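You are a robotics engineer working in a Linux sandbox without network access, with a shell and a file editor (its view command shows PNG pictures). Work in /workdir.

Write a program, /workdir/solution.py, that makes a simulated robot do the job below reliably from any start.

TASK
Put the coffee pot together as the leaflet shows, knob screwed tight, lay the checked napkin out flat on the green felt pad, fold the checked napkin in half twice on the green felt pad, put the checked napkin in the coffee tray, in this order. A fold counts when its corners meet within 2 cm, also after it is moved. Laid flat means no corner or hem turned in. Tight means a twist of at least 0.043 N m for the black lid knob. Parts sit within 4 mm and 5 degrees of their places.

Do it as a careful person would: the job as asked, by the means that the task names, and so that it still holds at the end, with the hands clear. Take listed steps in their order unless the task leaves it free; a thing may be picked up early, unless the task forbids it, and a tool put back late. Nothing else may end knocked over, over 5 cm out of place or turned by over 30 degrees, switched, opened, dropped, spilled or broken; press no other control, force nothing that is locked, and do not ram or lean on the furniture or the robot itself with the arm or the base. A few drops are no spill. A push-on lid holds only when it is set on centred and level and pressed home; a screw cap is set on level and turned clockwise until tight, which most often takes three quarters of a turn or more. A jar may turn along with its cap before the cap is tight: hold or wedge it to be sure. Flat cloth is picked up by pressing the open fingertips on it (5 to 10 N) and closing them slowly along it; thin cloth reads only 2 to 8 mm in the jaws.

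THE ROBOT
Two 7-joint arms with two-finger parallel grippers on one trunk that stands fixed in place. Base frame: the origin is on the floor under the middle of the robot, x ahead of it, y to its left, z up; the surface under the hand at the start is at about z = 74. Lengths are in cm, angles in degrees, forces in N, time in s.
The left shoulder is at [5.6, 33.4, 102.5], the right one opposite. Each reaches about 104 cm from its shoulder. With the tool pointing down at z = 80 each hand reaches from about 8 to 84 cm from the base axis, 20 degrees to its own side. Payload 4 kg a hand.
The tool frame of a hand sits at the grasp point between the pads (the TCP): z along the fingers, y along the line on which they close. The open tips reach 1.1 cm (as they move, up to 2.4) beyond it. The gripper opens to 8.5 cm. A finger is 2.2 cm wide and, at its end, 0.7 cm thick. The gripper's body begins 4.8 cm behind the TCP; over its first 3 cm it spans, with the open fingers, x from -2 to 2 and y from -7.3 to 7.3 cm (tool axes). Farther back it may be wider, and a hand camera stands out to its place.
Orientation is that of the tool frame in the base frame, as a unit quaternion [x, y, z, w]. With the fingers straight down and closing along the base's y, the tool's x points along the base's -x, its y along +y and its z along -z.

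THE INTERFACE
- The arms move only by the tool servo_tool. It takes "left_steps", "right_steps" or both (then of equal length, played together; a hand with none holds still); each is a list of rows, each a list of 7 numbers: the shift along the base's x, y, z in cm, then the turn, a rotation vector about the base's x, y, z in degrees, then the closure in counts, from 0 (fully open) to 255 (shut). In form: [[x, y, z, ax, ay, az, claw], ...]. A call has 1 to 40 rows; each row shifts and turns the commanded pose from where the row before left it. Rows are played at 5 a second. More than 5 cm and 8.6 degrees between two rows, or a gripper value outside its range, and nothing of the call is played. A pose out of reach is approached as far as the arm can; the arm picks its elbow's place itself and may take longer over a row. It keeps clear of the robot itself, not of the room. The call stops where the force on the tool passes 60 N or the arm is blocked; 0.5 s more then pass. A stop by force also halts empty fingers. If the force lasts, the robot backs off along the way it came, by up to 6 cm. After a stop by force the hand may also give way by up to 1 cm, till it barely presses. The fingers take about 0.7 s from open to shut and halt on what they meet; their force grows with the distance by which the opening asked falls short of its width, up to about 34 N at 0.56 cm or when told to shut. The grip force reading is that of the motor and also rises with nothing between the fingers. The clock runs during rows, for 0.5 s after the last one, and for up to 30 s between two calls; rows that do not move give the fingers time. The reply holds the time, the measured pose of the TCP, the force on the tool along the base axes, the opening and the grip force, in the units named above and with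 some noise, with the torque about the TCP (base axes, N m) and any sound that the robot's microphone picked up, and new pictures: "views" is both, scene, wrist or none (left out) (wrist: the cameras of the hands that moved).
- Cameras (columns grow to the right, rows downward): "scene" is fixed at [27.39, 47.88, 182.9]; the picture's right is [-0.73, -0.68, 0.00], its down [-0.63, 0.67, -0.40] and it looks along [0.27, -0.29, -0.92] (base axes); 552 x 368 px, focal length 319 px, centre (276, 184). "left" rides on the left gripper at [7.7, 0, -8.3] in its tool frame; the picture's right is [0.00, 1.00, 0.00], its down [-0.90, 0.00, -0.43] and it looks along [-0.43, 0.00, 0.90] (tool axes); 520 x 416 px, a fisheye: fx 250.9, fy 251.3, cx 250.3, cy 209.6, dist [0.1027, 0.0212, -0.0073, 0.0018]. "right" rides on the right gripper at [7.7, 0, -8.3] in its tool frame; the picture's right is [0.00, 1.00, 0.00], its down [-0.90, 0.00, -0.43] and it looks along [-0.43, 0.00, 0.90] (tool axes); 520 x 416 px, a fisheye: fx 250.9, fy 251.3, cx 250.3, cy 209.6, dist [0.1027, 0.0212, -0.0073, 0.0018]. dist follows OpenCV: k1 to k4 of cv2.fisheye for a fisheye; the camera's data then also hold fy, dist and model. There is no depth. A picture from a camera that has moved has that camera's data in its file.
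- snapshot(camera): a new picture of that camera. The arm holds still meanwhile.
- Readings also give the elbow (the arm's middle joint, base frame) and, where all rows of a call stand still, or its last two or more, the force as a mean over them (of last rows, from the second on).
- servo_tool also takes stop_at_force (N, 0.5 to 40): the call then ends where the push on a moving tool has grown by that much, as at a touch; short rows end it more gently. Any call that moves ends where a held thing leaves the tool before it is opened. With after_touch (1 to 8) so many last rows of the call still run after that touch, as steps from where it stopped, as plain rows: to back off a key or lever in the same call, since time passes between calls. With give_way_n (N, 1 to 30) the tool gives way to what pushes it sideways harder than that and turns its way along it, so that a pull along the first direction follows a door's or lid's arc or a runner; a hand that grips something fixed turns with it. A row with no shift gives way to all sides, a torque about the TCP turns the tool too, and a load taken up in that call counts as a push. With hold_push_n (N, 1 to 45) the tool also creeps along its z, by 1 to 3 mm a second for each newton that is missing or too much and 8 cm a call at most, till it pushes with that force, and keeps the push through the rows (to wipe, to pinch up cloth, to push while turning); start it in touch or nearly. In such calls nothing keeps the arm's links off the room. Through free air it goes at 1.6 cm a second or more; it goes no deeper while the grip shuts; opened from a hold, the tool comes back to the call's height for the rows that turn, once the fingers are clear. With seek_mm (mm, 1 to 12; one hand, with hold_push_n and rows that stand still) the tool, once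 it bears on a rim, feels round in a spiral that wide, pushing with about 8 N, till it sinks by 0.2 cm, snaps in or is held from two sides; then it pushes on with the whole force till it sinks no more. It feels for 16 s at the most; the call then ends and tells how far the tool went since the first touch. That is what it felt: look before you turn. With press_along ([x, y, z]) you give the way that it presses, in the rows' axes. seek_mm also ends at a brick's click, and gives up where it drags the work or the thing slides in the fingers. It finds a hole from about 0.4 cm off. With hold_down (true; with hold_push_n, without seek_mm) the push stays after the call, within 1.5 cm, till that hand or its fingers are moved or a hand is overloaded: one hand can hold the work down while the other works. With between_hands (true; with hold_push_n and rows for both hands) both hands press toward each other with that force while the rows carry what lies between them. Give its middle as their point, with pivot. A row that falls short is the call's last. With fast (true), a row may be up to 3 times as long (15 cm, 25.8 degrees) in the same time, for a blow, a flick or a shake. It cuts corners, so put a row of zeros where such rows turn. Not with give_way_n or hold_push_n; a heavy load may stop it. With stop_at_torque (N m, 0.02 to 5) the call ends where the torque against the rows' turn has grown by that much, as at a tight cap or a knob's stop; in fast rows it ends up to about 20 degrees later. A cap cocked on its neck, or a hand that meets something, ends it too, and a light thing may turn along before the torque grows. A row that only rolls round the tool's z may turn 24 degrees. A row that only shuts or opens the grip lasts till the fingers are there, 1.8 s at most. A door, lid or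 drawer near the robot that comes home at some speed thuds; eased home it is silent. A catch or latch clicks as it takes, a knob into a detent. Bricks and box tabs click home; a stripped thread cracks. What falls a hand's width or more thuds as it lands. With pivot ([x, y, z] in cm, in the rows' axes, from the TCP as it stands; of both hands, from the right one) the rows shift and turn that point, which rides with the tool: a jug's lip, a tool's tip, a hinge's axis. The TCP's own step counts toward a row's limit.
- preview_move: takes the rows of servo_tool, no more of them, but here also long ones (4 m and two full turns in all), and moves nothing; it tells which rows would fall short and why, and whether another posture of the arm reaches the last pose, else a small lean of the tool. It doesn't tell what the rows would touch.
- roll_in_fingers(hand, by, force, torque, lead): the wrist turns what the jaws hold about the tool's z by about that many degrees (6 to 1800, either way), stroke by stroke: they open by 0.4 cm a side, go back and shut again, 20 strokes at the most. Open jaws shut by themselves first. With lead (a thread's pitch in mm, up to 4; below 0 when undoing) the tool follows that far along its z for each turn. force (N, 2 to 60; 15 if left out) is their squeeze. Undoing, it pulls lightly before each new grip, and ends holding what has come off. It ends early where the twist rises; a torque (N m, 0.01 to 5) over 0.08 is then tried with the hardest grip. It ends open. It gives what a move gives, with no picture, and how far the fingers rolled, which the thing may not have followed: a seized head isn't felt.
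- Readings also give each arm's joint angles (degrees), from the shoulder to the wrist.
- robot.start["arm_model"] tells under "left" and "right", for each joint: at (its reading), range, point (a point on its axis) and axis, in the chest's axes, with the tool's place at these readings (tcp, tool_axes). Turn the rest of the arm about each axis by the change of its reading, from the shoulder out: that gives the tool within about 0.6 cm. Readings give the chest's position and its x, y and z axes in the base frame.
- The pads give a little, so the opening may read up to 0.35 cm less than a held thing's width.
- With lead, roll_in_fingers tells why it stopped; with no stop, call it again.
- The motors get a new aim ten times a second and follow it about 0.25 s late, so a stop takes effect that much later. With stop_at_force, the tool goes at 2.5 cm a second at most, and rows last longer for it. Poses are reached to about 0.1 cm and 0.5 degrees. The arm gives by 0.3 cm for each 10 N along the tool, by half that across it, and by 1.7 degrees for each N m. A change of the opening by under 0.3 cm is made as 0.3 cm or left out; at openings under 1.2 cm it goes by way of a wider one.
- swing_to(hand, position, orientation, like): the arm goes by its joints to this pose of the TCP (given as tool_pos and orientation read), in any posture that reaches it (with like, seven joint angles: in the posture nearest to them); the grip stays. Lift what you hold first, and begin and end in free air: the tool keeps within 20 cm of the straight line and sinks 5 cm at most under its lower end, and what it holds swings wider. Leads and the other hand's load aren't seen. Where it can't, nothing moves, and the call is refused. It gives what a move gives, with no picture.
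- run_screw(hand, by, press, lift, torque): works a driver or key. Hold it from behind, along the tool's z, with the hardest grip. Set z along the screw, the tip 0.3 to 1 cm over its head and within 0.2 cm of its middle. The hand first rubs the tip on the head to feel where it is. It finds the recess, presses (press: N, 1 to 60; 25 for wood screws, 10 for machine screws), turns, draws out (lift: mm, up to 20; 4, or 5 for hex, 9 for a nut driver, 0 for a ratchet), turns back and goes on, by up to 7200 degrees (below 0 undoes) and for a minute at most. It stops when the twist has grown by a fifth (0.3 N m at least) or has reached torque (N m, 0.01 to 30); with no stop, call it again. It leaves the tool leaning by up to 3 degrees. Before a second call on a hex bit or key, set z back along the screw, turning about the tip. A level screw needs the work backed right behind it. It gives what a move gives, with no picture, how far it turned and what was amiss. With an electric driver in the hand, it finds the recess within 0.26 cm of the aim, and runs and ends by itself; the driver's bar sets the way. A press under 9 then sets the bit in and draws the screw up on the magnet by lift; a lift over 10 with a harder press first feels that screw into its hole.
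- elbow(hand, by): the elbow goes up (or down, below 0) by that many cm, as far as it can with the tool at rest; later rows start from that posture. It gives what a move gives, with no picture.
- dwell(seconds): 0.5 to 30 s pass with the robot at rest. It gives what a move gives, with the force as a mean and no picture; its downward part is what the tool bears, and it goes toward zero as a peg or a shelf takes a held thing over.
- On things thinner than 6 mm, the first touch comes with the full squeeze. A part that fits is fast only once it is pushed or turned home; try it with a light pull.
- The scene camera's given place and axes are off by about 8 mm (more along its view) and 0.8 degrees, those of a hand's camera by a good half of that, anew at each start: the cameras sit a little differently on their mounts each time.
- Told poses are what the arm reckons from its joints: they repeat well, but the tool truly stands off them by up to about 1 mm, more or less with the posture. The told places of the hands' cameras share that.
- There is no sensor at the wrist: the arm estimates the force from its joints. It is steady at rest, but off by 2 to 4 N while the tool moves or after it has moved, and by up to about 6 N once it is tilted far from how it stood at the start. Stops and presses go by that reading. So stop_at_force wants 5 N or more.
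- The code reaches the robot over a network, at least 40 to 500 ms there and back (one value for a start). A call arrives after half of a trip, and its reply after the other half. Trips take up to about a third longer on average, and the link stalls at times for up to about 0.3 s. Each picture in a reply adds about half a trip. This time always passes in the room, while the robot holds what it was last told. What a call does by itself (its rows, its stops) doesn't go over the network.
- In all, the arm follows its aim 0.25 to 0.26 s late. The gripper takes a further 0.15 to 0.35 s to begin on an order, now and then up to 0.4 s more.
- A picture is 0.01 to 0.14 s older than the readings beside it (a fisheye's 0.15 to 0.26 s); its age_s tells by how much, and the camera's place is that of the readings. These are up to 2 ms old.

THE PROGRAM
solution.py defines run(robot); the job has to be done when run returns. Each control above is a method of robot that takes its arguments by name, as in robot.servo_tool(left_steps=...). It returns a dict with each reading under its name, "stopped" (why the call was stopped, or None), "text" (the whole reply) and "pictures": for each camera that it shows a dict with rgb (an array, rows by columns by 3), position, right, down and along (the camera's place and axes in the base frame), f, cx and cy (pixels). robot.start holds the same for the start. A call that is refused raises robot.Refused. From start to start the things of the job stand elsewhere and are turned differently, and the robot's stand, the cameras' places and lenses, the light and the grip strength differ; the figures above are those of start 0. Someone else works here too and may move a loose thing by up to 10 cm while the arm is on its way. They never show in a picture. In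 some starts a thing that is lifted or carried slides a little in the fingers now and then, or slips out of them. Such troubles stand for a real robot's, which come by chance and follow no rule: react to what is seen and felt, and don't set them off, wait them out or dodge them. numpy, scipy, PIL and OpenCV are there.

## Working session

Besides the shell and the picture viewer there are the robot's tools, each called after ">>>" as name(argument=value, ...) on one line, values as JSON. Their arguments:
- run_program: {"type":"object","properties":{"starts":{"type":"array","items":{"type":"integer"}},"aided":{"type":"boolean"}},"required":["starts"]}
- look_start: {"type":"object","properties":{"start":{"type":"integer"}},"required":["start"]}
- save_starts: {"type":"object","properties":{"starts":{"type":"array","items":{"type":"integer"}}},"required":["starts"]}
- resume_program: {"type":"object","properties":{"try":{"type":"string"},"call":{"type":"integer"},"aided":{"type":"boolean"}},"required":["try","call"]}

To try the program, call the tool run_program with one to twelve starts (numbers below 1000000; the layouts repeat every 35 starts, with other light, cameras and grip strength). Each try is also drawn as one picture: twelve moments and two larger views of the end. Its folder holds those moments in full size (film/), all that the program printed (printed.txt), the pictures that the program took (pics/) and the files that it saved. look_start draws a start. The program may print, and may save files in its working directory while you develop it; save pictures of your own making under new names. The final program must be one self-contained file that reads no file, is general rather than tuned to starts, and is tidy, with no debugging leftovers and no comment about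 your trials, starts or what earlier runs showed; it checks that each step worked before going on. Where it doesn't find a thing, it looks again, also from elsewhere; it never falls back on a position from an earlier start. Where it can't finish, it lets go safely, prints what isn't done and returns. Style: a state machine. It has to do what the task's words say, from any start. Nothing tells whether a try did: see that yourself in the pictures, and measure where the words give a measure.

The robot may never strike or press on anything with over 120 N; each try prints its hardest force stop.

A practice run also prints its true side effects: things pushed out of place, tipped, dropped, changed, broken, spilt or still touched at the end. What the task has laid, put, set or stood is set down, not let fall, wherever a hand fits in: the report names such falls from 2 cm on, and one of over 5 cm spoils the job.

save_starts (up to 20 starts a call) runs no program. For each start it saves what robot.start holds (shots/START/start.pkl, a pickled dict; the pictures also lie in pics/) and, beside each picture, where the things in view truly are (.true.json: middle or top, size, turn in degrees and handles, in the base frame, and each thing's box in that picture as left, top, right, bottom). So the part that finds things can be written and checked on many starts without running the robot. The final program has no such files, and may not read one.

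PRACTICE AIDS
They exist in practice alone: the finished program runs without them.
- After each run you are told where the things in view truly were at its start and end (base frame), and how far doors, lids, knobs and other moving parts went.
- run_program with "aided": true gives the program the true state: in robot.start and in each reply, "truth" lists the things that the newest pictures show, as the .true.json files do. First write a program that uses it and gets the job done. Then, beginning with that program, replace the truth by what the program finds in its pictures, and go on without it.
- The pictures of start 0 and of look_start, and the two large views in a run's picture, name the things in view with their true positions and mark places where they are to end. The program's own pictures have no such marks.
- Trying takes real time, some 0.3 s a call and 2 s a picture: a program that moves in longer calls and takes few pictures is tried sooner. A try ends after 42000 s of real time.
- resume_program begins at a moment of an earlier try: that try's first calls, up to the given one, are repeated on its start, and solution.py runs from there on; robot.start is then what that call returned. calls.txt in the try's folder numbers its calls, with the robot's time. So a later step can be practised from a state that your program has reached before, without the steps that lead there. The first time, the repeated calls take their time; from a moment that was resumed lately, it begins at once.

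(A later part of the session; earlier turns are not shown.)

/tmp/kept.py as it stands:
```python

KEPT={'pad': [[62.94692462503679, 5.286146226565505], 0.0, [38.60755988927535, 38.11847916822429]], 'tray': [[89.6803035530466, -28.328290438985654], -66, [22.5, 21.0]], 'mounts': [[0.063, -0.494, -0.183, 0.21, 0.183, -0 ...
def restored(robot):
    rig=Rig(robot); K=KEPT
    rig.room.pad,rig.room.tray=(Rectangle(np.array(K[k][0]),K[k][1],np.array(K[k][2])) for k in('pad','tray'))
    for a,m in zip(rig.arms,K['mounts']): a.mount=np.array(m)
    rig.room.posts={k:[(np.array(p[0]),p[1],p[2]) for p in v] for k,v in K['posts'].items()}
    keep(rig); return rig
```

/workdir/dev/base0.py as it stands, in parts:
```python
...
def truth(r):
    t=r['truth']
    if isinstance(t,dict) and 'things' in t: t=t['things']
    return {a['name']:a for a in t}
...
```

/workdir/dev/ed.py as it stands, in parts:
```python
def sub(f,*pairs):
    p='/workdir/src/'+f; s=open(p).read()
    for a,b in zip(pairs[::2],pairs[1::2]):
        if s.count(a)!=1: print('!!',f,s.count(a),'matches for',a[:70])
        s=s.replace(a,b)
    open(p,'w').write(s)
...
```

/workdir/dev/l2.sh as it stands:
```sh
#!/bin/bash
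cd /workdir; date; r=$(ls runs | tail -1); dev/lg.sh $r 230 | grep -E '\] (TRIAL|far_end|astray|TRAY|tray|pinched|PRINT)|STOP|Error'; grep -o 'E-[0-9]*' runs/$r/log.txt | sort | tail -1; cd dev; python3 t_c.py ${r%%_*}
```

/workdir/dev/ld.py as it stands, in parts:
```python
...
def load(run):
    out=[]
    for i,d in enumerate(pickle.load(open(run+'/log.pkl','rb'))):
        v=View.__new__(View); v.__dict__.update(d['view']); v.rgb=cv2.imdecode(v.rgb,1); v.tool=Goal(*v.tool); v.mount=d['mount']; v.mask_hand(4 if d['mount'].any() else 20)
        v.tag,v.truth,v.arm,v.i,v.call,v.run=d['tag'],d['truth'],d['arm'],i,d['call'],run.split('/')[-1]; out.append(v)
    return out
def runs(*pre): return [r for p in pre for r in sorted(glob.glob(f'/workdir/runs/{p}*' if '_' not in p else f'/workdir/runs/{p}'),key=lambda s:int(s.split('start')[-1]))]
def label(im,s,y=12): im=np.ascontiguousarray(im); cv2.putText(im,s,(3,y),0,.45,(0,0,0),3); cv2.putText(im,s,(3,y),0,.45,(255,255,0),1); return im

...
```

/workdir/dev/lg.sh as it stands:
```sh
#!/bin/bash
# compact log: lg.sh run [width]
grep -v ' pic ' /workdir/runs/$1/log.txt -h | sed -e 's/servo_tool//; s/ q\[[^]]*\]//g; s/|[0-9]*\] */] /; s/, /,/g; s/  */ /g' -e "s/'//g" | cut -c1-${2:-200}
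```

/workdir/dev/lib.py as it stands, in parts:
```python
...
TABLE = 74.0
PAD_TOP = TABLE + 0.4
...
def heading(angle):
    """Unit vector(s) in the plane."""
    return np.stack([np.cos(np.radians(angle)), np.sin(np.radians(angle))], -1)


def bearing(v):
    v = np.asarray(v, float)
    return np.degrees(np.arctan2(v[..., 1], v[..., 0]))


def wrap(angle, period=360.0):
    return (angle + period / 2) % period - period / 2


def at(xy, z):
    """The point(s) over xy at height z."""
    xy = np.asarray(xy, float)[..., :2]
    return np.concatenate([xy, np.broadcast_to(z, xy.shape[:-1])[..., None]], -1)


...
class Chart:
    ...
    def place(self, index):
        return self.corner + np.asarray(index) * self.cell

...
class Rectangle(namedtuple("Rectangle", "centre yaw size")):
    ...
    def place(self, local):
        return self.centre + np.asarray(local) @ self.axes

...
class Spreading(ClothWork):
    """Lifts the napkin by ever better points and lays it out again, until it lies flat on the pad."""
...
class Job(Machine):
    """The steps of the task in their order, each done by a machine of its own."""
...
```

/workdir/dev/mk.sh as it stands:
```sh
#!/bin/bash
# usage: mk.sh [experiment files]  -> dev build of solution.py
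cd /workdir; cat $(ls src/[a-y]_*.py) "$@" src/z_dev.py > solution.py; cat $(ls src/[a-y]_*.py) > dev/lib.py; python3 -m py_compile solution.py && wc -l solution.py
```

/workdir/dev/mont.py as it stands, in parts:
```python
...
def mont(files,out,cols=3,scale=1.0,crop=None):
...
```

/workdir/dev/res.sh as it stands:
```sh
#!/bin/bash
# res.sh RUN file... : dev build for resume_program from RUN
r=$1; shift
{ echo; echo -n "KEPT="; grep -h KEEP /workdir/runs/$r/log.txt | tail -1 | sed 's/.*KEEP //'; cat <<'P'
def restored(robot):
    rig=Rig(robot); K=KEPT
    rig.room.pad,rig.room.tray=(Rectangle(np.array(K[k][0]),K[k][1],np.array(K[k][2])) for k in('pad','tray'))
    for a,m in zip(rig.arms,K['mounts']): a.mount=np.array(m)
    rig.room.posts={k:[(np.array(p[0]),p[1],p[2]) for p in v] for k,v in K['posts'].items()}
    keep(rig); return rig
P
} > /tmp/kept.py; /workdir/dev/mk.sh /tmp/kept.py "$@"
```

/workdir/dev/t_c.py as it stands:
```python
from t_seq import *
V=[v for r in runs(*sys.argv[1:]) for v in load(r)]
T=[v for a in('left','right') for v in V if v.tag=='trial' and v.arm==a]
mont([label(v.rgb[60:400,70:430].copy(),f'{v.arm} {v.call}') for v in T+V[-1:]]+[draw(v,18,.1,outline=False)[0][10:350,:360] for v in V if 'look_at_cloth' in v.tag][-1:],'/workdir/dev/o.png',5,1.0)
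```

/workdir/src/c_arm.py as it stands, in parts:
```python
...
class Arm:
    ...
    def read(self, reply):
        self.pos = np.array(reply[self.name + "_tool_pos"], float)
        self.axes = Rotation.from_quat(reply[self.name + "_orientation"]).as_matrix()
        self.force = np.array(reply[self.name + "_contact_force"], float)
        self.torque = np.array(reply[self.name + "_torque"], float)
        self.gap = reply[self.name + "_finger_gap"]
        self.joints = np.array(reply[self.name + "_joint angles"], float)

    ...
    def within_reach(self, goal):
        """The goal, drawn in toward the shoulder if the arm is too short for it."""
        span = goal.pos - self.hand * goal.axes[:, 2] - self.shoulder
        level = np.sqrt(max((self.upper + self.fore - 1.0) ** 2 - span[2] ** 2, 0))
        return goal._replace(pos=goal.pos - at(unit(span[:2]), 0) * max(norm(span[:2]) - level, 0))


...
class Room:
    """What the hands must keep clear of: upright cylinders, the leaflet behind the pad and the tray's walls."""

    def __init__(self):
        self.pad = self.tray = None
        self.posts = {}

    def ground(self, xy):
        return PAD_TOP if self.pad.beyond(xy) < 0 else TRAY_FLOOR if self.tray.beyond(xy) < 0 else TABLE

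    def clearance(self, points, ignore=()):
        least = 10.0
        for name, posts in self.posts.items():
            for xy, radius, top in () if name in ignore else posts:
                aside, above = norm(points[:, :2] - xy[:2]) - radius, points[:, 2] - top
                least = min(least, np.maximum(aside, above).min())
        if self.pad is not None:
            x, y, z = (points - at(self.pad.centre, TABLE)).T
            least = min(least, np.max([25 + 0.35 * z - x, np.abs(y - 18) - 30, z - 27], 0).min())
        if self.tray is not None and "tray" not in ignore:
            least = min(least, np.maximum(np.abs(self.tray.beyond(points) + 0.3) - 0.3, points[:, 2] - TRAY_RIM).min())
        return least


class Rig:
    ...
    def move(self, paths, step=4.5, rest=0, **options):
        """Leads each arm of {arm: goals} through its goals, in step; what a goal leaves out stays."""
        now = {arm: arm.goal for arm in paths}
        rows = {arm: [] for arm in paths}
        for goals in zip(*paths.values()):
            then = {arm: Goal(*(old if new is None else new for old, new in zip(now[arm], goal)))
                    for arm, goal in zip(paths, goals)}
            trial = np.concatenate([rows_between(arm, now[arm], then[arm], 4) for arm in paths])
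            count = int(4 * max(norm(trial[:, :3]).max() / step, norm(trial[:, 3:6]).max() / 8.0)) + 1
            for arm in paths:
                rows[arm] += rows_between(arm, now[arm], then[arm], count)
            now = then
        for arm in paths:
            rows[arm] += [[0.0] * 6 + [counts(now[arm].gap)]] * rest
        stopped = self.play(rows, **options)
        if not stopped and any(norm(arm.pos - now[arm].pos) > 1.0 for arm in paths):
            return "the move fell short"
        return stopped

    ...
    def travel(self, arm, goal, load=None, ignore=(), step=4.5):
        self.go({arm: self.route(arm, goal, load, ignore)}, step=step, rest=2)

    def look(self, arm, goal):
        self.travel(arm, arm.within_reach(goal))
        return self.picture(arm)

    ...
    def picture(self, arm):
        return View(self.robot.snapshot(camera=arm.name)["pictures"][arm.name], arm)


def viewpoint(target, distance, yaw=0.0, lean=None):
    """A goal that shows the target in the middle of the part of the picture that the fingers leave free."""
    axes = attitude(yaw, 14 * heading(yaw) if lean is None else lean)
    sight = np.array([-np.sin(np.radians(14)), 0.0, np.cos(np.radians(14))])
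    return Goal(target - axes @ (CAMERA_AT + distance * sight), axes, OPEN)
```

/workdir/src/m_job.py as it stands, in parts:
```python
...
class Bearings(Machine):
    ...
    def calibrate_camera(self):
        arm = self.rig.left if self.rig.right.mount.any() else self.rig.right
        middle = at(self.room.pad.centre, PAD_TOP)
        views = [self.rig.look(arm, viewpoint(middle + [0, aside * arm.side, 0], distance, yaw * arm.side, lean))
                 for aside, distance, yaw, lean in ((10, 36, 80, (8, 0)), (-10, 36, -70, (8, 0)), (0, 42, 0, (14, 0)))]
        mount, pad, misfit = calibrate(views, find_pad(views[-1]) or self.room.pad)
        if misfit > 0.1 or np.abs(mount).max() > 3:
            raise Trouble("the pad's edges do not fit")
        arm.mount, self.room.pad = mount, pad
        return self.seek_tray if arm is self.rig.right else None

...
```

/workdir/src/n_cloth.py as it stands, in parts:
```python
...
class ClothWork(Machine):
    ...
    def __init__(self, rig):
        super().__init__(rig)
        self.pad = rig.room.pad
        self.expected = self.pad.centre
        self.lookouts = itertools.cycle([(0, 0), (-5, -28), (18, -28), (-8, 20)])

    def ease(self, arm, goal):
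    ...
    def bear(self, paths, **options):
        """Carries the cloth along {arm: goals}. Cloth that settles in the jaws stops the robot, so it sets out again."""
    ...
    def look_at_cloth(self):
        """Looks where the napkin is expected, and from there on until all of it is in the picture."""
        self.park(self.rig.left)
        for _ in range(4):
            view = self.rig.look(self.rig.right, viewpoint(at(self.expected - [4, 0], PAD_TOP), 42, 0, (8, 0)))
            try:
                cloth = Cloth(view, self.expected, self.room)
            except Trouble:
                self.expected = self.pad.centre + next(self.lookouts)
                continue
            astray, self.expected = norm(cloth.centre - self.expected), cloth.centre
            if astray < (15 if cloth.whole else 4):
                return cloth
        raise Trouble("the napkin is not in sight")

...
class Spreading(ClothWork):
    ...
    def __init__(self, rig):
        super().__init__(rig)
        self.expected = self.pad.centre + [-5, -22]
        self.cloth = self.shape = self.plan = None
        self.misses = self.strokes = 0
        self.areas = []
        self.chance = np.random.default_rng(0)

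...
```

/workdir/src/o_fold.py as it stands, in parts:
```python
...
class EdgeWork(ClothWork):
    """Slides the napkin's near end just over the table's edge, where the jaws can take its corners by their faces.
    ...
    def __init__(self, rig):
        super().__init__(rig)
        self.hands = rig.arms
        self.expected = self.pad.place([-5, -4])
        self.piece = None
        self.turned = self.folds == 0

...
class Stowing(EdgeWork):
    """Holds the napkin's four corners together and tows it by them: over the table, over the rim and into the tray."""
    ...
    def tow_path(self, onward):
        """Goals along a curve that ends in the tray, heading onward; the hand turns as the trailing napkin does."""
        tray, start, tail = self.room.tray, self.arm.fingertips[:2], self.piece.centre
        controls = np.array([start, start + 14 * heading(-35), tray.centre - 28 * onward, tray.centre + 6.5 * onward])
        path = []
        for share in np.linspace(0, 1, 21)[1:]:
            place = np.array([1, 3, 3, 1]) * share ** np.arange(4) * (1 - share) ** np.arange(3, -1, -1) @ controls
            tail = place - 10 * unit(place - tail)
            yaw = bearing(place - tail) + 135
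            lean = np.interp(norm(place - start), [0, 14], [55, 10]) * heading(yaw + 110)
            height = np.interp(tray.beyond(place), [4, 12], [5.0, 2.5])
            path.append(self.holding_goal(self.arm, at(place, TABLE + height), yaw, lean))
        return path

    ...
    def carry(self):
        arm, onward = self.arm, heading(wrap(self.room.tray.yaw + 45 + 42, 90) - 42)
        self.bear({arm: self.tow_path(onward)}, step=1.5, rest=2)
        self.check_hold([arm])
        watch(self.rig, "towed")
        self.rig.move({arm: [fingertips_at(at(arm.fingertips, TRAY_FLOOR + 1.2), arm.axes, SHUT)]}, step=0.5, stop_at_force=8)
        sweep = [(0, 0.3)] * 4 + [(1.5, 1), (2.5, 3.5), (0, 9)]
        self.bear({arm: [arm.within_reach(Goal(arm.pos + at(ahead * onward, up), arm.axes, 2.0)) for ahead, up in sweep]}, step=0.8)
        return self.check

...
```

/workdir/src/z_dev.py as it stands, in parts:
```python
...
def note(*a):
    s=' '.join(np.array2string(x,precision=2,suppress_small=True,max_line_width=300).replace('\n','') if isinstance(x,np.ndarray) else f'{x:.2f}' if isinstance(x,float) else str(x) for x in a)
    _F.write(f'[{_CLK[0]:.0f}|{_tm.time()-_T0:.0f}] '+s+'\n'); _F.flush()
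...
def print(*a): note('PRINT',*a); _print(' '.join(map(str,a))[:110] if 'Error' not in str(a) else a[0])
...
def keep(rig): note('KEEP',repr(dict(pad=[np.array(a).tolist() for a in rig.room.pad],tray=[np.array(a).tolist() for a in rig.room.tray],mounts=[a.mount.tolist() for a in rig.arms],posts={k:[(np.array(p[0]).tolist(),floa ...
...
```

View /workdir/dev/o.png

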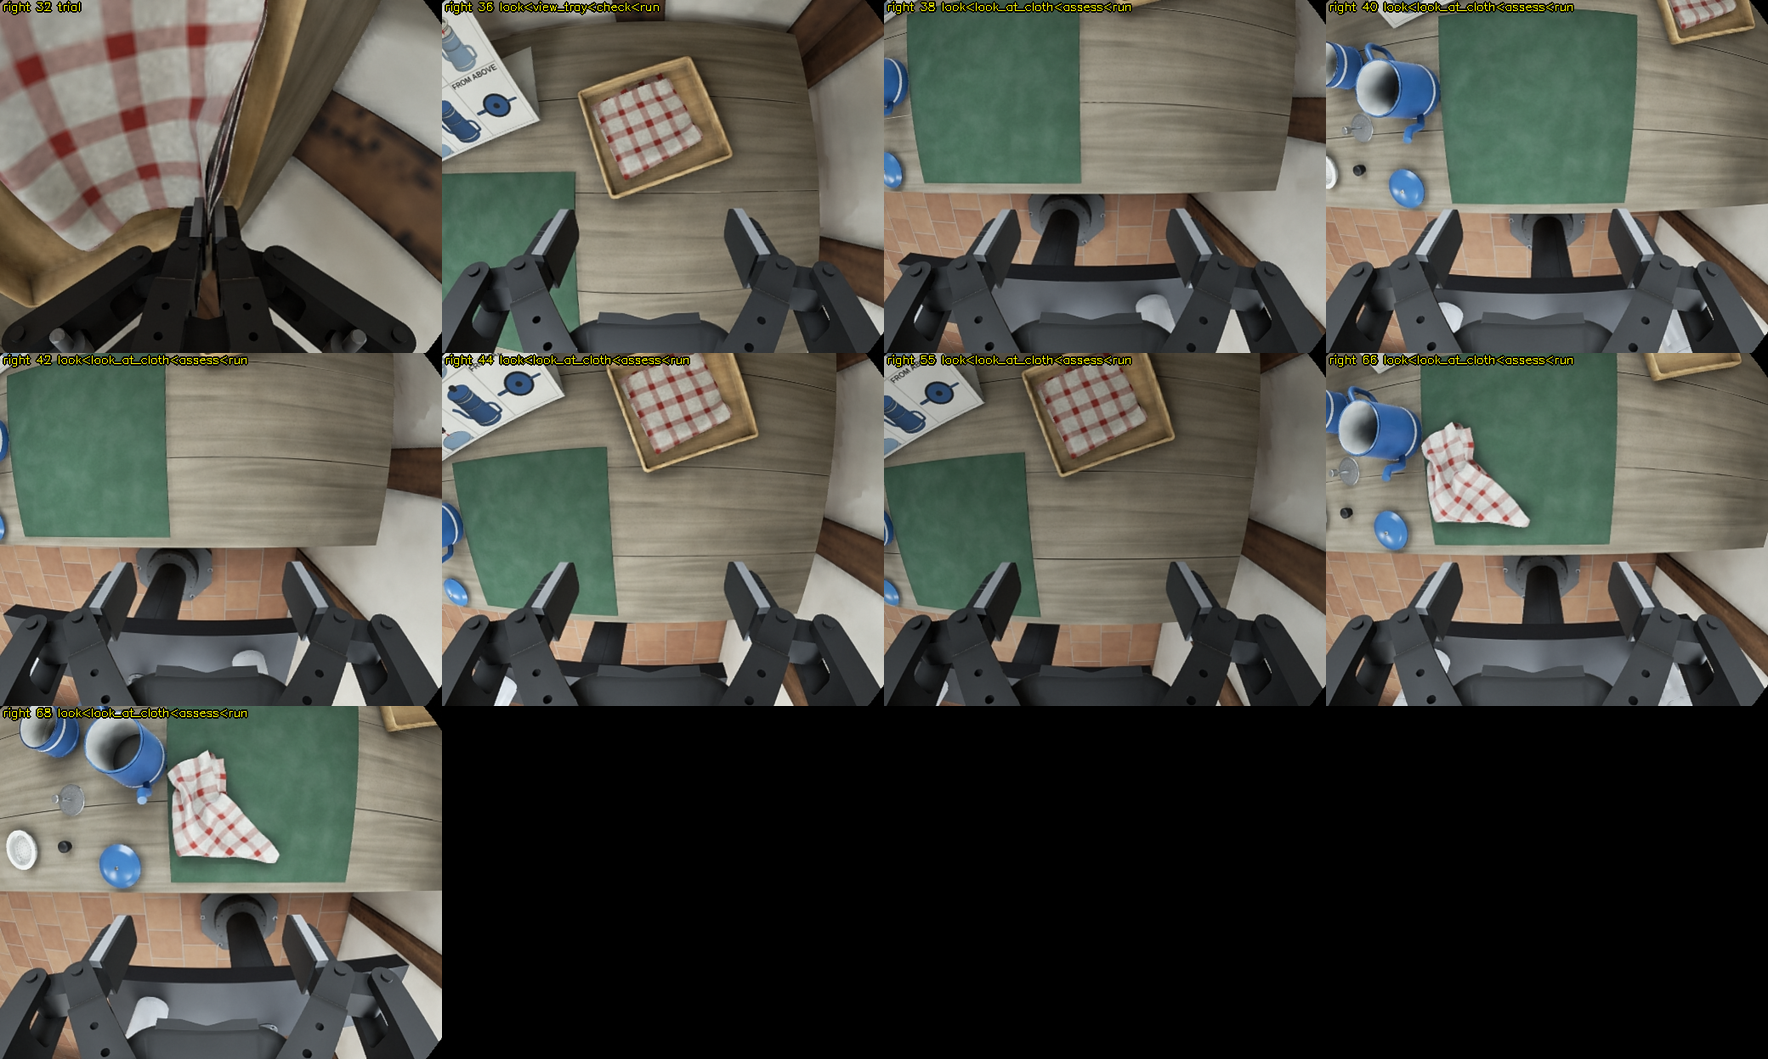

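```bash
cd /workdir; dev/lg.sh 063_start5 220 | grep -A8 'TRIAL towed'; cd dev; python3 -c "
from t_seq import *
for v in load(runs('063')[0]): print(v.call,v.tag[:20],v.truth['coffee tray'].get('top',v.truth['coffee tray'].get('centre')),v.truth['coffee tray']['yaw'])"
```

```text
[451] TRIAL towed [1.6,0.32] [[ 94.1 -30.9 81.4] [ 94.6 -32.1 81.4] [ 94.3 -31.6 81.4] [ 94.3 -30.8 81.2]]
[453] #33 {stop_at_force: 8} |r [94.17,-30.93,78.06] F[-0.8,0.1,0.5] T-0.19 g0.32 E-28 
[457] #34 |r [94.12,-31.0,87.03] F[-0.9,0.7,-1.0] T-0.28 g2.0 E-28 
[457] STATE check 1
[462] #35 |r [76.11,-28.53,101.45] F[0.1,0.6,-0.2] T-0.27 g8.52 E-24 
[462] tray Rectangle(centre=array([ 90.88030355,-28.52829044]),yaw=-70,size=array([22.5,21. ])) 1.12
[462] TRAY 1.61 [[101.5 -30.1 75.2] [100.6 -31.4 75.4] [100.2 -31. 75.5] [101.5 -30.2 75.1]] 258.68 -1.21 [-1.15 1.01] Rectangle(centre=array([ 91.7035141 ,-27.15898514]),yaw=27.645999908447266,size=array([16.37522125,16
[462] PRINT True
[462] STATE begin 1
2 look<view_tray<sight [89.7, -28.6, 75.5] -68.0
4 look<look_at_cloth<m [89.7, -28.6, 74.5] -68.0
10 look<look_at_cloth<m [89.7, -28.6, 74.5] -68.0
16 look<look_at_cloth<m [89.7, -28.6, 74.5] -68.0
22 look<look_at_cloth<m [89.7, -28.6, 74.5] -68.0
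26 trial [89.7, -28.6, 74.5] -68.0
29 trial [89.7, -28.6, 74.5] -68.0
32 trial [91.0, -28.5, 75.5] -71.0
36 look<view_tray<check [91.0, -28.5, 75.5] -71.0
38 look<look_at_cloth<a [91.0, -28.5, 74.5] -71.0
40 look<look_at_cloth<a [91.0, -28.5, 74.5] -71.0
42 look<look_at_cloth<a [91.0, -28.5, 74.5] -71.0
44 look<look_at_cloth<a [91.0, -28.5, 75.5] -71.0
55 look<look_at_cloth<a [91.0, -28.5, 75.5] -71.0
66 look<look_at_cloth<a [91.0, -28.5, 74.5] -71.0
68 look<look_at_cloth<a [91.0, -28.5, 74.5] -71.0
```

```bash
cd /workdir; cat > /tmp/e.py <<'E'
import sys,re; sys.path.insert(0,'/workdir/dev'); from ed import *
sub('n_cloth.py','''        self.expected = self.pad.centre
        self.lookouts = itertools.cycle([(0, 0), (-5, -28), (18, -28), (-8, 20)])
''','''        self.lookouts = itertools.cycle([self.pad.centre, self.room.tray.centre, *self.pad.place([(-5, -32), (-8, 20)])])
''','''        self.expected = self.pad.centre + [-5, -22]
''','','''            view = self.rig.look(self.rig.right, viewpoint(at(self.expected - [4, 0], PAD_TOP), 42, 0, (8, 0)))
''','''            lean = np.interp(self.expected[0], [64, 88], [8, 30])
            view = self.rig.look(self.rig.right, viewpoint(at(self.expected - [4, 0], PAD_TOP), 42, 0, (lean, 0)))
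''','self.pad.centre + next(self.lookouts)','next(self.lookouts)')
sub('o_fold.py','''        self.expected = self.pad.place([-5, -4])
''','')
for f in('n_cloth.py','o_fold.py'):
    p='/workdir/src/'+f; s=open(p).read().replace('self.expected','self.room.napkin'); open(p,'w').write(s)
sub('c_arm.py','''    """What the hands must keep clear of: upright cylinders, the leaflet behind the pad and the tray's walls."""

    def __init__(self):
        self.pad = self.tray = None
''','''    """Where things were last seen. The hands must keep clear of posts (upright cylinders), the leaflet and the tray's walls."""

    def __init__(self):
        self.pad = self.tray = self.napkin = None
''')
sub('m_job.py','''        arm.mount, self.room.pad = mount, pad
''','''        arm.mount, self.room.pad, self.room.napkin = mount, pad, pad.place([-5, -28])
''')
E
python3 /tmp/e.py; sed -i 's/    keep(rig); return rig/    rig.room.napkin=rig.room.pad.place([-5,-4]); keep(rig); return rig/' dev/res.sh; cat > dev/x1.py <<'E'

PICS=1
def carry(self):
    rig=self.rig; arm, onward = self.arm, heading(wrap(self.room.tray.yaw + 45 + 42, 90) - 42)
    P=self.tow_path(onward); self.bear({arm:P[:13]},step=1.5)
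    rig.travel(rig.left, rig.left.within_reach(viewpoint(at(rig.room.tray.centre-8*onward, TABLE+2), 36, -75, 68 * heading(-75))))
    for g in P[13:]:
        self.bear({arm:[g]},step=1.5); rig.tag='trial'; rig.picture(rig.left); t=TRUTH['coffee tray']; note('TRIAL',arm.fingertips,arm.force,t.get('top',t.get('centre')),t['yaw'])
Stowing.carry=carry
def run(robot):
    rig=restored(robot); print(Stowing(rig).run())
E
dev/res.sh 060_start5 dev/x1.py
```

```text
1920 solution.py
```

>>> resume_program(try="060_start5", call=148, aided=true)

```text
start 5: the program ran to its end; ended at 767 s after 187 calls; force stops 0; side effects: none; picture: runs/064_start5/film.png
truly, at the start (base frame, cm): blue enamel pot middle [67.5, 29.8, 80.0], turned 24.0 degrees; filter chamber middle [75.0, 46.5, 78.0], turned 94.0 degrees; coffee tamper middle [61.5, 45.4, 76.7], turned 124.0 degrees; water sieve middle [51.8, 60.1, 74.9], turned -166.0 degrees; enamel lid middle [47.2, 35.0, 75.5], turned -18.0 degrees; black lid knob middle [51.9, 47.5, 75.1], turned -37.0 degrees; checked napkin middle [56.9, -21.4, 75.5], its own corners [[49.5, -11.1, 74.5], [47.5, -18.6, 75.4], [66.1, -27.6, 74.1], [58.1, -14.6, 75.8]], 24% lying open; green felt pad top [63.0, 5.3, 74.4], turned -90.0 degrees; coffee tray top [89.7, -28.6, 74.5], turned -68.0 degrees
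truly, at the end (base frame, cm): blue enamel pot middle [67.5, 29.8, 80.0], turned 24.0 degrees; filter chamber middle [75.0, 46.5, 78.0], turned 94.0 degrees; coffee tamper middle [61.5, 45.4, 76.7], turned 124.0 degrees; water sieve middle [51.8, 60.1, 74.9], turned -166.0 degrees; enamel lid middle [47.2, 35.0, 75.5], turned -18.0 degrees; black lid knob middle [51.9, 47.5, 75.1], turned -37.0 degrees; checked napkin middle [63.9, -14.7, 74.5], its own corners [[73.0, -19.7, 74.6], [72.4, -20.6, 74.6], [72.1, -20.7, 74.7], [72.8, -19.6, 74.4]], 27% lying open; green felt pad top [63.0, 5.3, 74.4], turned -90.0 degrees; coffee tray top [89.7, -28.6, 74.5], turned -68.0 degrees; coffee tray middle [89.7, -28.6, 75.5], turned -68.0 degrees
carry: no clear way for the left hand
carry: no clear way for the left hand
carry: no clear way for the left hand
carry: no clear way for the left hand
carry: no clear way for the left hand
False
```

```bash
cd /workdir; dev/l2.sh
```

```text
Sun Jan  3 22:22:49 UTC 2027
[378] tray Rectangle(centre=array([ 89.68030355,-28.52829044]),yaw=-68,size=array([22.5,21. ])) 1.85
[397] astray [16.11 3.42] Rectangle(centre=array([61.99003776, 3.44748034]),yaw=-1.7944731384241095,size=array([15.96359072,15.64018808]))
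[410] astray [0.7 0.42] Rectangle(centre=array([46.48792327, 0.54383326]),yaw=-1.160545219770512,size=array([15.6 ,15.49951338]))
[420] astray [0.17 0.07] Rectangle(centre=array([46.05401422, 0.29527558]),yaw=-0.46842452714543015,size=array([15.6 ,15.55715762]))
[431] TRIAL in [1.6,7.0] [[39. -7.9 73. ] [38. -7.3 72.9] [38.6 -7.5 73.1] [39.1 -7.3 72.8]]
[436] TRIAL shut [1.6,0.36] [[38.7 -7.4 75.8] [37.6 -6.9 75.6] [38. -7. 75.8] [38.6 -6.9 75.4]]
[444] PRINT carry: no clear way for the left hand
[463] tray Rectangle(centre=array([ 89.58571084,-28.46752145]),yaw=-68,size=array([22.5,21. ])) 1.85
[470] astray [20.12 16.86] Rectangle(centre=array([ 63.98062186,-14.57306166]),yaw=13.378477175044054,size=array([15.45101165,15.59361311]))
[484] astray [1.31 1.28] Rectangle(centre=array([47.00595065,-0.74236974]),yaw=1.8413299250278783,size=array([15.6 ,15.39459273]))
[495] astray [0.27 0.05] Rectangle(centre=array([46.16963089, 0.28082493]),yaw=-0.3570984880479102,size=array([15.6 ,15.45631121]))
[506] TRIAL in [8.52,7.0] [[54.1 -7.5 74.9] [53.3 -7.9 75. ] [52.9 -7.4 75. ] [53.8 -7.5 74.9]]
[511] TRIAL shut [8.52,0.56] [[53.9 -7.5 74.9] [53.2 -7.9 75. ] [52.9 -7.5 75. ] [53.7 -7.6 74.8]]
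[518] PRINT carry: no clear way for the left hand
[537] tray Rectangle(centre=array([ 89.71391407,-28.46752145]),yaw=-68,size=array([22.5,21. ])) 1.79
[545] astray [20.41 18.37] Rectangle(centre=array([ 63.26034734,-15.04301985]),yaw=19.547401500331773,size=array([15.47994256,15.50611587]))
[559] astray [0.53 1.23] Rectangle(centre=array([46.43073419,-0.89364191]),yaw=0.34223282521949727,size=array([15.6 ,15.62603752]))
[569] astray [0.08 0.18] Rectangle(centre=array([45.9605093 , 0.16746738]),yaw=-0.4690862991373024,size=array([15.6 ,15.5592695]))
[580] TRIAL in [8.52,7.0] [[53.6 7.9 74.9] [53.8 7.4 75.1] [53.4 7.3 75.1] [53.6 7.6 74.8]]
[585] TRIAL shut [8.52,0.28] [[53.3 7.7 74.9] [53.5 7.3 75.1] [53.1 7.2 75.1] [53.3 7.4 74.8]]
[593] PRINT carry: no clear way for the left hand
[611] tray Rectangle(centre=array([ 89.43760262,-28.56327973]),yaw=-68,size=array([22.5,21. ])) 1.87
[618] astray [19.06 16.03] Rectangle(centre=array([ 63.38588182,-14.20073588]),yaw=10.566090777650004,size=array([15.43466301,15.35791476]))
[632] astray [1.17 1.35] Rectangle(centre=array([46.60359336,-0.55057104]),yaw=3.6642887684766663,size=array([15.6 ,15.47842875]))
[643] astray [0.22 0.23] Rectangle(centre=array([46.10645326, 0.11524718]),yaw=0.4320648222530963,size=array([15.6 ,15.54330195]))
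[654] TRIAL in [8.52,7.0] [[38.3 7.5 73. ] [38.6 7.8 73.3] [38.7 7.7 73.5] [38.7 7.5 73. ]]
[659] TRIAL shut [8.52,0.32] [[38.1 6.9 72.3] [38.4 7.2 72.7] [38.6 7.2 72.9] [38.5 6.9 72.4]]
[666] PRINT carry: no clear way for the left hand
[685] tray Rectangle(centre=array([ 89.54184434,-28.43959118]),yaw=-68,size=array([22.5,21. ])) 1.68
[693] astray [19.44 16.22] Rectangle(centre=array([ 63.48889692,-14.07455205]),yaw=12.46436883973638,size=array([15.51345258,15.46692938]))
[707] astray [1.24 1.07] Rectangle(centre=array([46.5873362 ,-0.18392711]),yaw=4.2604881477244305,size=array([15.6 ,15.55946689]))
[717] astray [0.17 0.06] Rectangle(centre=array([46.08891082, 0.26029218]),yaw=0.21734189975660456,size=array([15.6 ,15.44010688]))
[728] TRIAL in [8.52,7.04] [[38.8 -7.8 72.8] [38.4 -7.2 72.6] [38.4 -6.8 72.7] [39.1 -7.5 72.8]]
[733] TRIAL shut [8.52,0.32] [[38.3 -7.3 75.5] [37.8 -6.9 75.3] [37.7 -6.6 75.2] [38.5 -7.1 75.3]]
[741] PRINT carry: no clear way for the left hand
[759] tray Rectangle(centre=array([ 89.74184434,-28.44728634]),yaw=-68,size=array([22.5,21. ])) 1.77
[767] PRINT False
E-37
```

```bash
cd /workdir; python3 - <<'E'
import sys,re; sys.path.insert(0,'/workdir/dev'); from ed import *
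sub('o_fold.py','''        self.bear({arm: self.tow_path(onward)}''','''        self.turned = False
        self.bear({arm: self.tow_path(onward)}''')
E
sed -i 's/viewpoint(at(rig.room.tray.centre-8\*onward, TABLE+2), 36, -75, 68 \* heading(-75))/viewpoint(at(rig.room.tray.centre, TABLE+8), 48, -70, 60 * heading(-70))/; s/^Stowing.carry=carry/Stowing.carry=carry; Stowing.recover=lambda s:None/' dev/x1.py; dev/res.sh 060_start5 dev/x1.py
```

```text
1921 solution.py
```

>>> resume_program(try="060_start5", call=148, aided=true)

```text
start 5: the program ran to its end; ended at 458 s after 45 calls; force stops 0; side effects: checked napkin is still touched; picture: runs/065_start5/film.png
truly, at the start (base frame, cm): blue enamel pot middle [67.5, 29.8, 80.0], turned 24.0 degrees; filter chamber middle [75.0, 46.5, 78.0], turned 94.0 degrees; coffee tamper middle [61.5, 45.4, 76.7], turned 124.0 degrees; water sieve middle [51.8, 60.1, 74.9], turned -166.0 degrees; enamel lid middle [47.2, 35.0, 75.5], turned -18.0 degrees; black lid knob middle [51.9, 47.5, 75.1], turned -37.0 degrees; checked napkin middle [56.9, -21.4, 75.5], its own corners [[49.5, -11.1, 74.5], [47.5, -18.6, 75.4], [66.1, -27.6, 74.1], [58.1, -14.6, 75.8]], 24% lying open; green felt pad top [63.0, 5.3, 74.4], turned -90.0 degrees; coffee tray top [89.7, -28.6, 74.5], turned -68.0 degrees
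truly, at the end (base frame, cm): blue enamel pot middle [67.5, 29.8, 80.0], turned 24.0 degrees; filter chamber middle [75.0, 46.5, 78.0], turned 94.0 degrees; coffee tamper middle [61.5, 45.4, 76.7], turned 124.0 degrees; water sieve middle [51.8, 60.1, 74.9], turned -166.0 degrees; enamel lid middle [47.2, 35.0, 75.5], turned -18.0 degrees; black lid knob middle [51.9, 47.5, 75.1], turned -37.0 degrees; checked napkin middle [91.4, -27.3, 75.9], its own corners [[93.9, -30.8, 81.7], [94.6, -32.1, 81.7], [94.3, -31.6, 81.6], [94.3, -30.9, 81.4]], 21% lying open; coffee tray top [89.7, -28.6, 74.5], turned -68.0 degrees; coffee tray middle [89.7, -28.6, 75.5], turned -68.0 degrees; leaflet middle [96.4, 16.8, 87.3], turned -74.0 degrees
True
```

```bash
cd /workdir; dev/l2.sh; cd dev; python3 -c "
from t_seq import *
V=[v for v in load(runs('065')[0]) if v.arm=='left']
mont([label(cv2.resize(v.rgb[110:300,170:390],None,fx=2,fy=2,interpolation=cv2.INTER_CUBIC),str(v.call)) for v in V],'o.png',4,1)"
```

```text
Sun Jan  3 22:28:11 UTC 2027
[378] tray Rectangle(centre=array([ 89.68030355,-28.52829044]),yaw=-68,size=array([22.5,21. ])) 1.84
[398] astray [16.2 3.29] Rectangle(centre=array([62.0107694 , 3.26239188]),yaw=-2.20049447724449,size=array([15.9474703 ,15.58771478]))
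[410] astray [0.78 0.39] Rectangle(centre=array([46.56745931, 0.51832873]),yaw=-1.1266969340926494,size=array([15.6 ,15.59190278]))
[420] astray [0.08 0.14] Rectangle(centre=array([46.02233617, 0.42433751]),yaw=0.044156909908537045,size=array([15.6 ,15.65185455]))
[431] TRIAL in [1.6,7.0] [[39.1 -7.9 73.1] [38. -7.4 72.9] [38.7 -7.6 73.2] [39.1 -7.3 72.9]]
[436] TRIAL shut [1.6,0.36] [[38.8 -7.4 75.8] [37.6 -6.9 75.7] [38.1 -7.1 75.8] [38.7 -6.9 75.4]]
[449] TRIAL [ 71.65 -21.09 79.32] [-1.3 0.9 -0.6] [89.7,-28.6,75.5] -68.00
[451] TRIAL [ 74.95 -22.48 78.99] [-0.9 0.1 -1.9] [89.7,-28.6,75.5] -68.00
[452] TRIAL [ 78.69 -23.97 79.2 ] [-1.3 0.8 0.1] [89.7,-28.6,75.5] -68.00
[454] TRIAL [ 82.59 -25.49 79.28] [-1. 0.4 -0.1] [89.7,-28.6,75.5] -68.00
[455] TRIAL [ 86.61 -27.31 79.51] [-0.2 0.5 -1. ] [89.7,-28.6,75.5] -68.00
[456] TRIAL [ 91.01 -29.09 79.43] [-0.9 0.4 -1. ] [89.7,-28.6,75.5] -68.00
[458] TRIAL [ 95.72 -31.13 79.64] [-1.5 0.5 -0.7] [89.7,-28.6,75.5] -68.00
[458] PRINT True
E-37
```

View /workdir/dev/o.png

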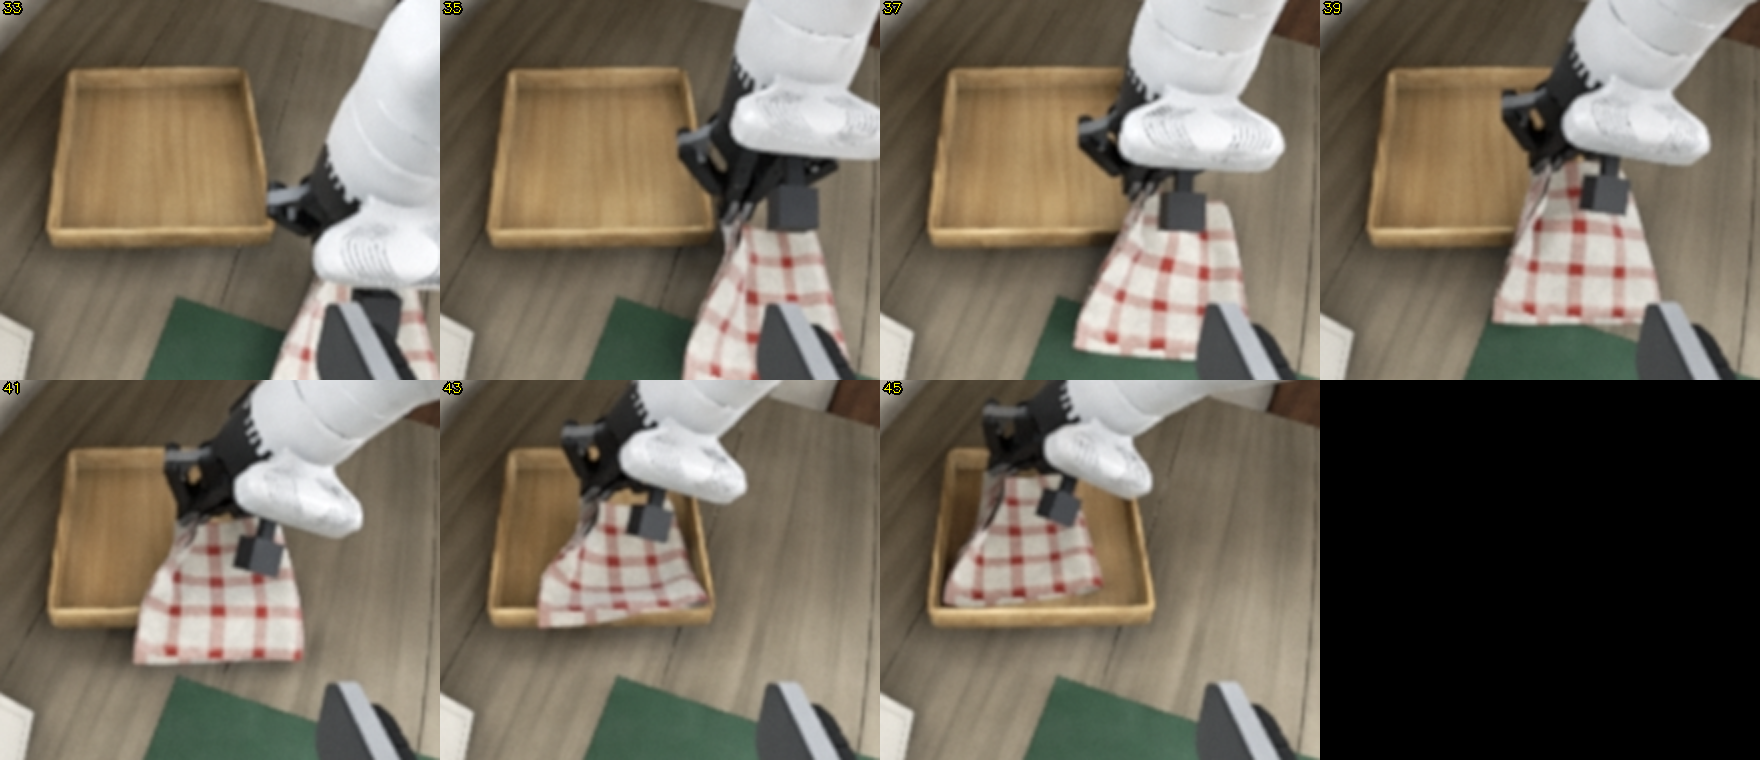

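```bash
cd /workdir; python3 - <<'E'
import sys,re; sys.path.insert(0,'/workdir/dev'); from ed import *
sub('o_fold.py','[4, 12], [5.0, 2.5]','[4, 12], [6.0, 2.5]','tray.centre + 6.5 * onward]','tray.centre + 7 * heading(bearing(onward) - 7)]')
sub('c_arm.py','.max() / 8.0)) + 1','.max() / min(3 * step, 8))) + 1')
E
cat > dev/x_cloth.py <<'E'

PICS=1
def fake_pot(rig):
    t=TRUTH['blue enamel pot']; c=np.array(t['centre'][:2])
    rig.room.posts['pot']=[(c,5.5,86.),(c,4.6,94),(c,1.5,97)]+[(c+o*heading(t['yaw']),1.5,86.) for o in(-8.7,-6.5,6.5,8.7)]
def assemble(self):
    fake_pot(self.rig); keep(self.rig); return self.spread
Job.assemble=assemble; Job.patience=1; Spreading.patience=18; EdgeWork.patience=9
E
dev/mk.sh dev/x_cloth.py
```

```text
1910 solution.py
```

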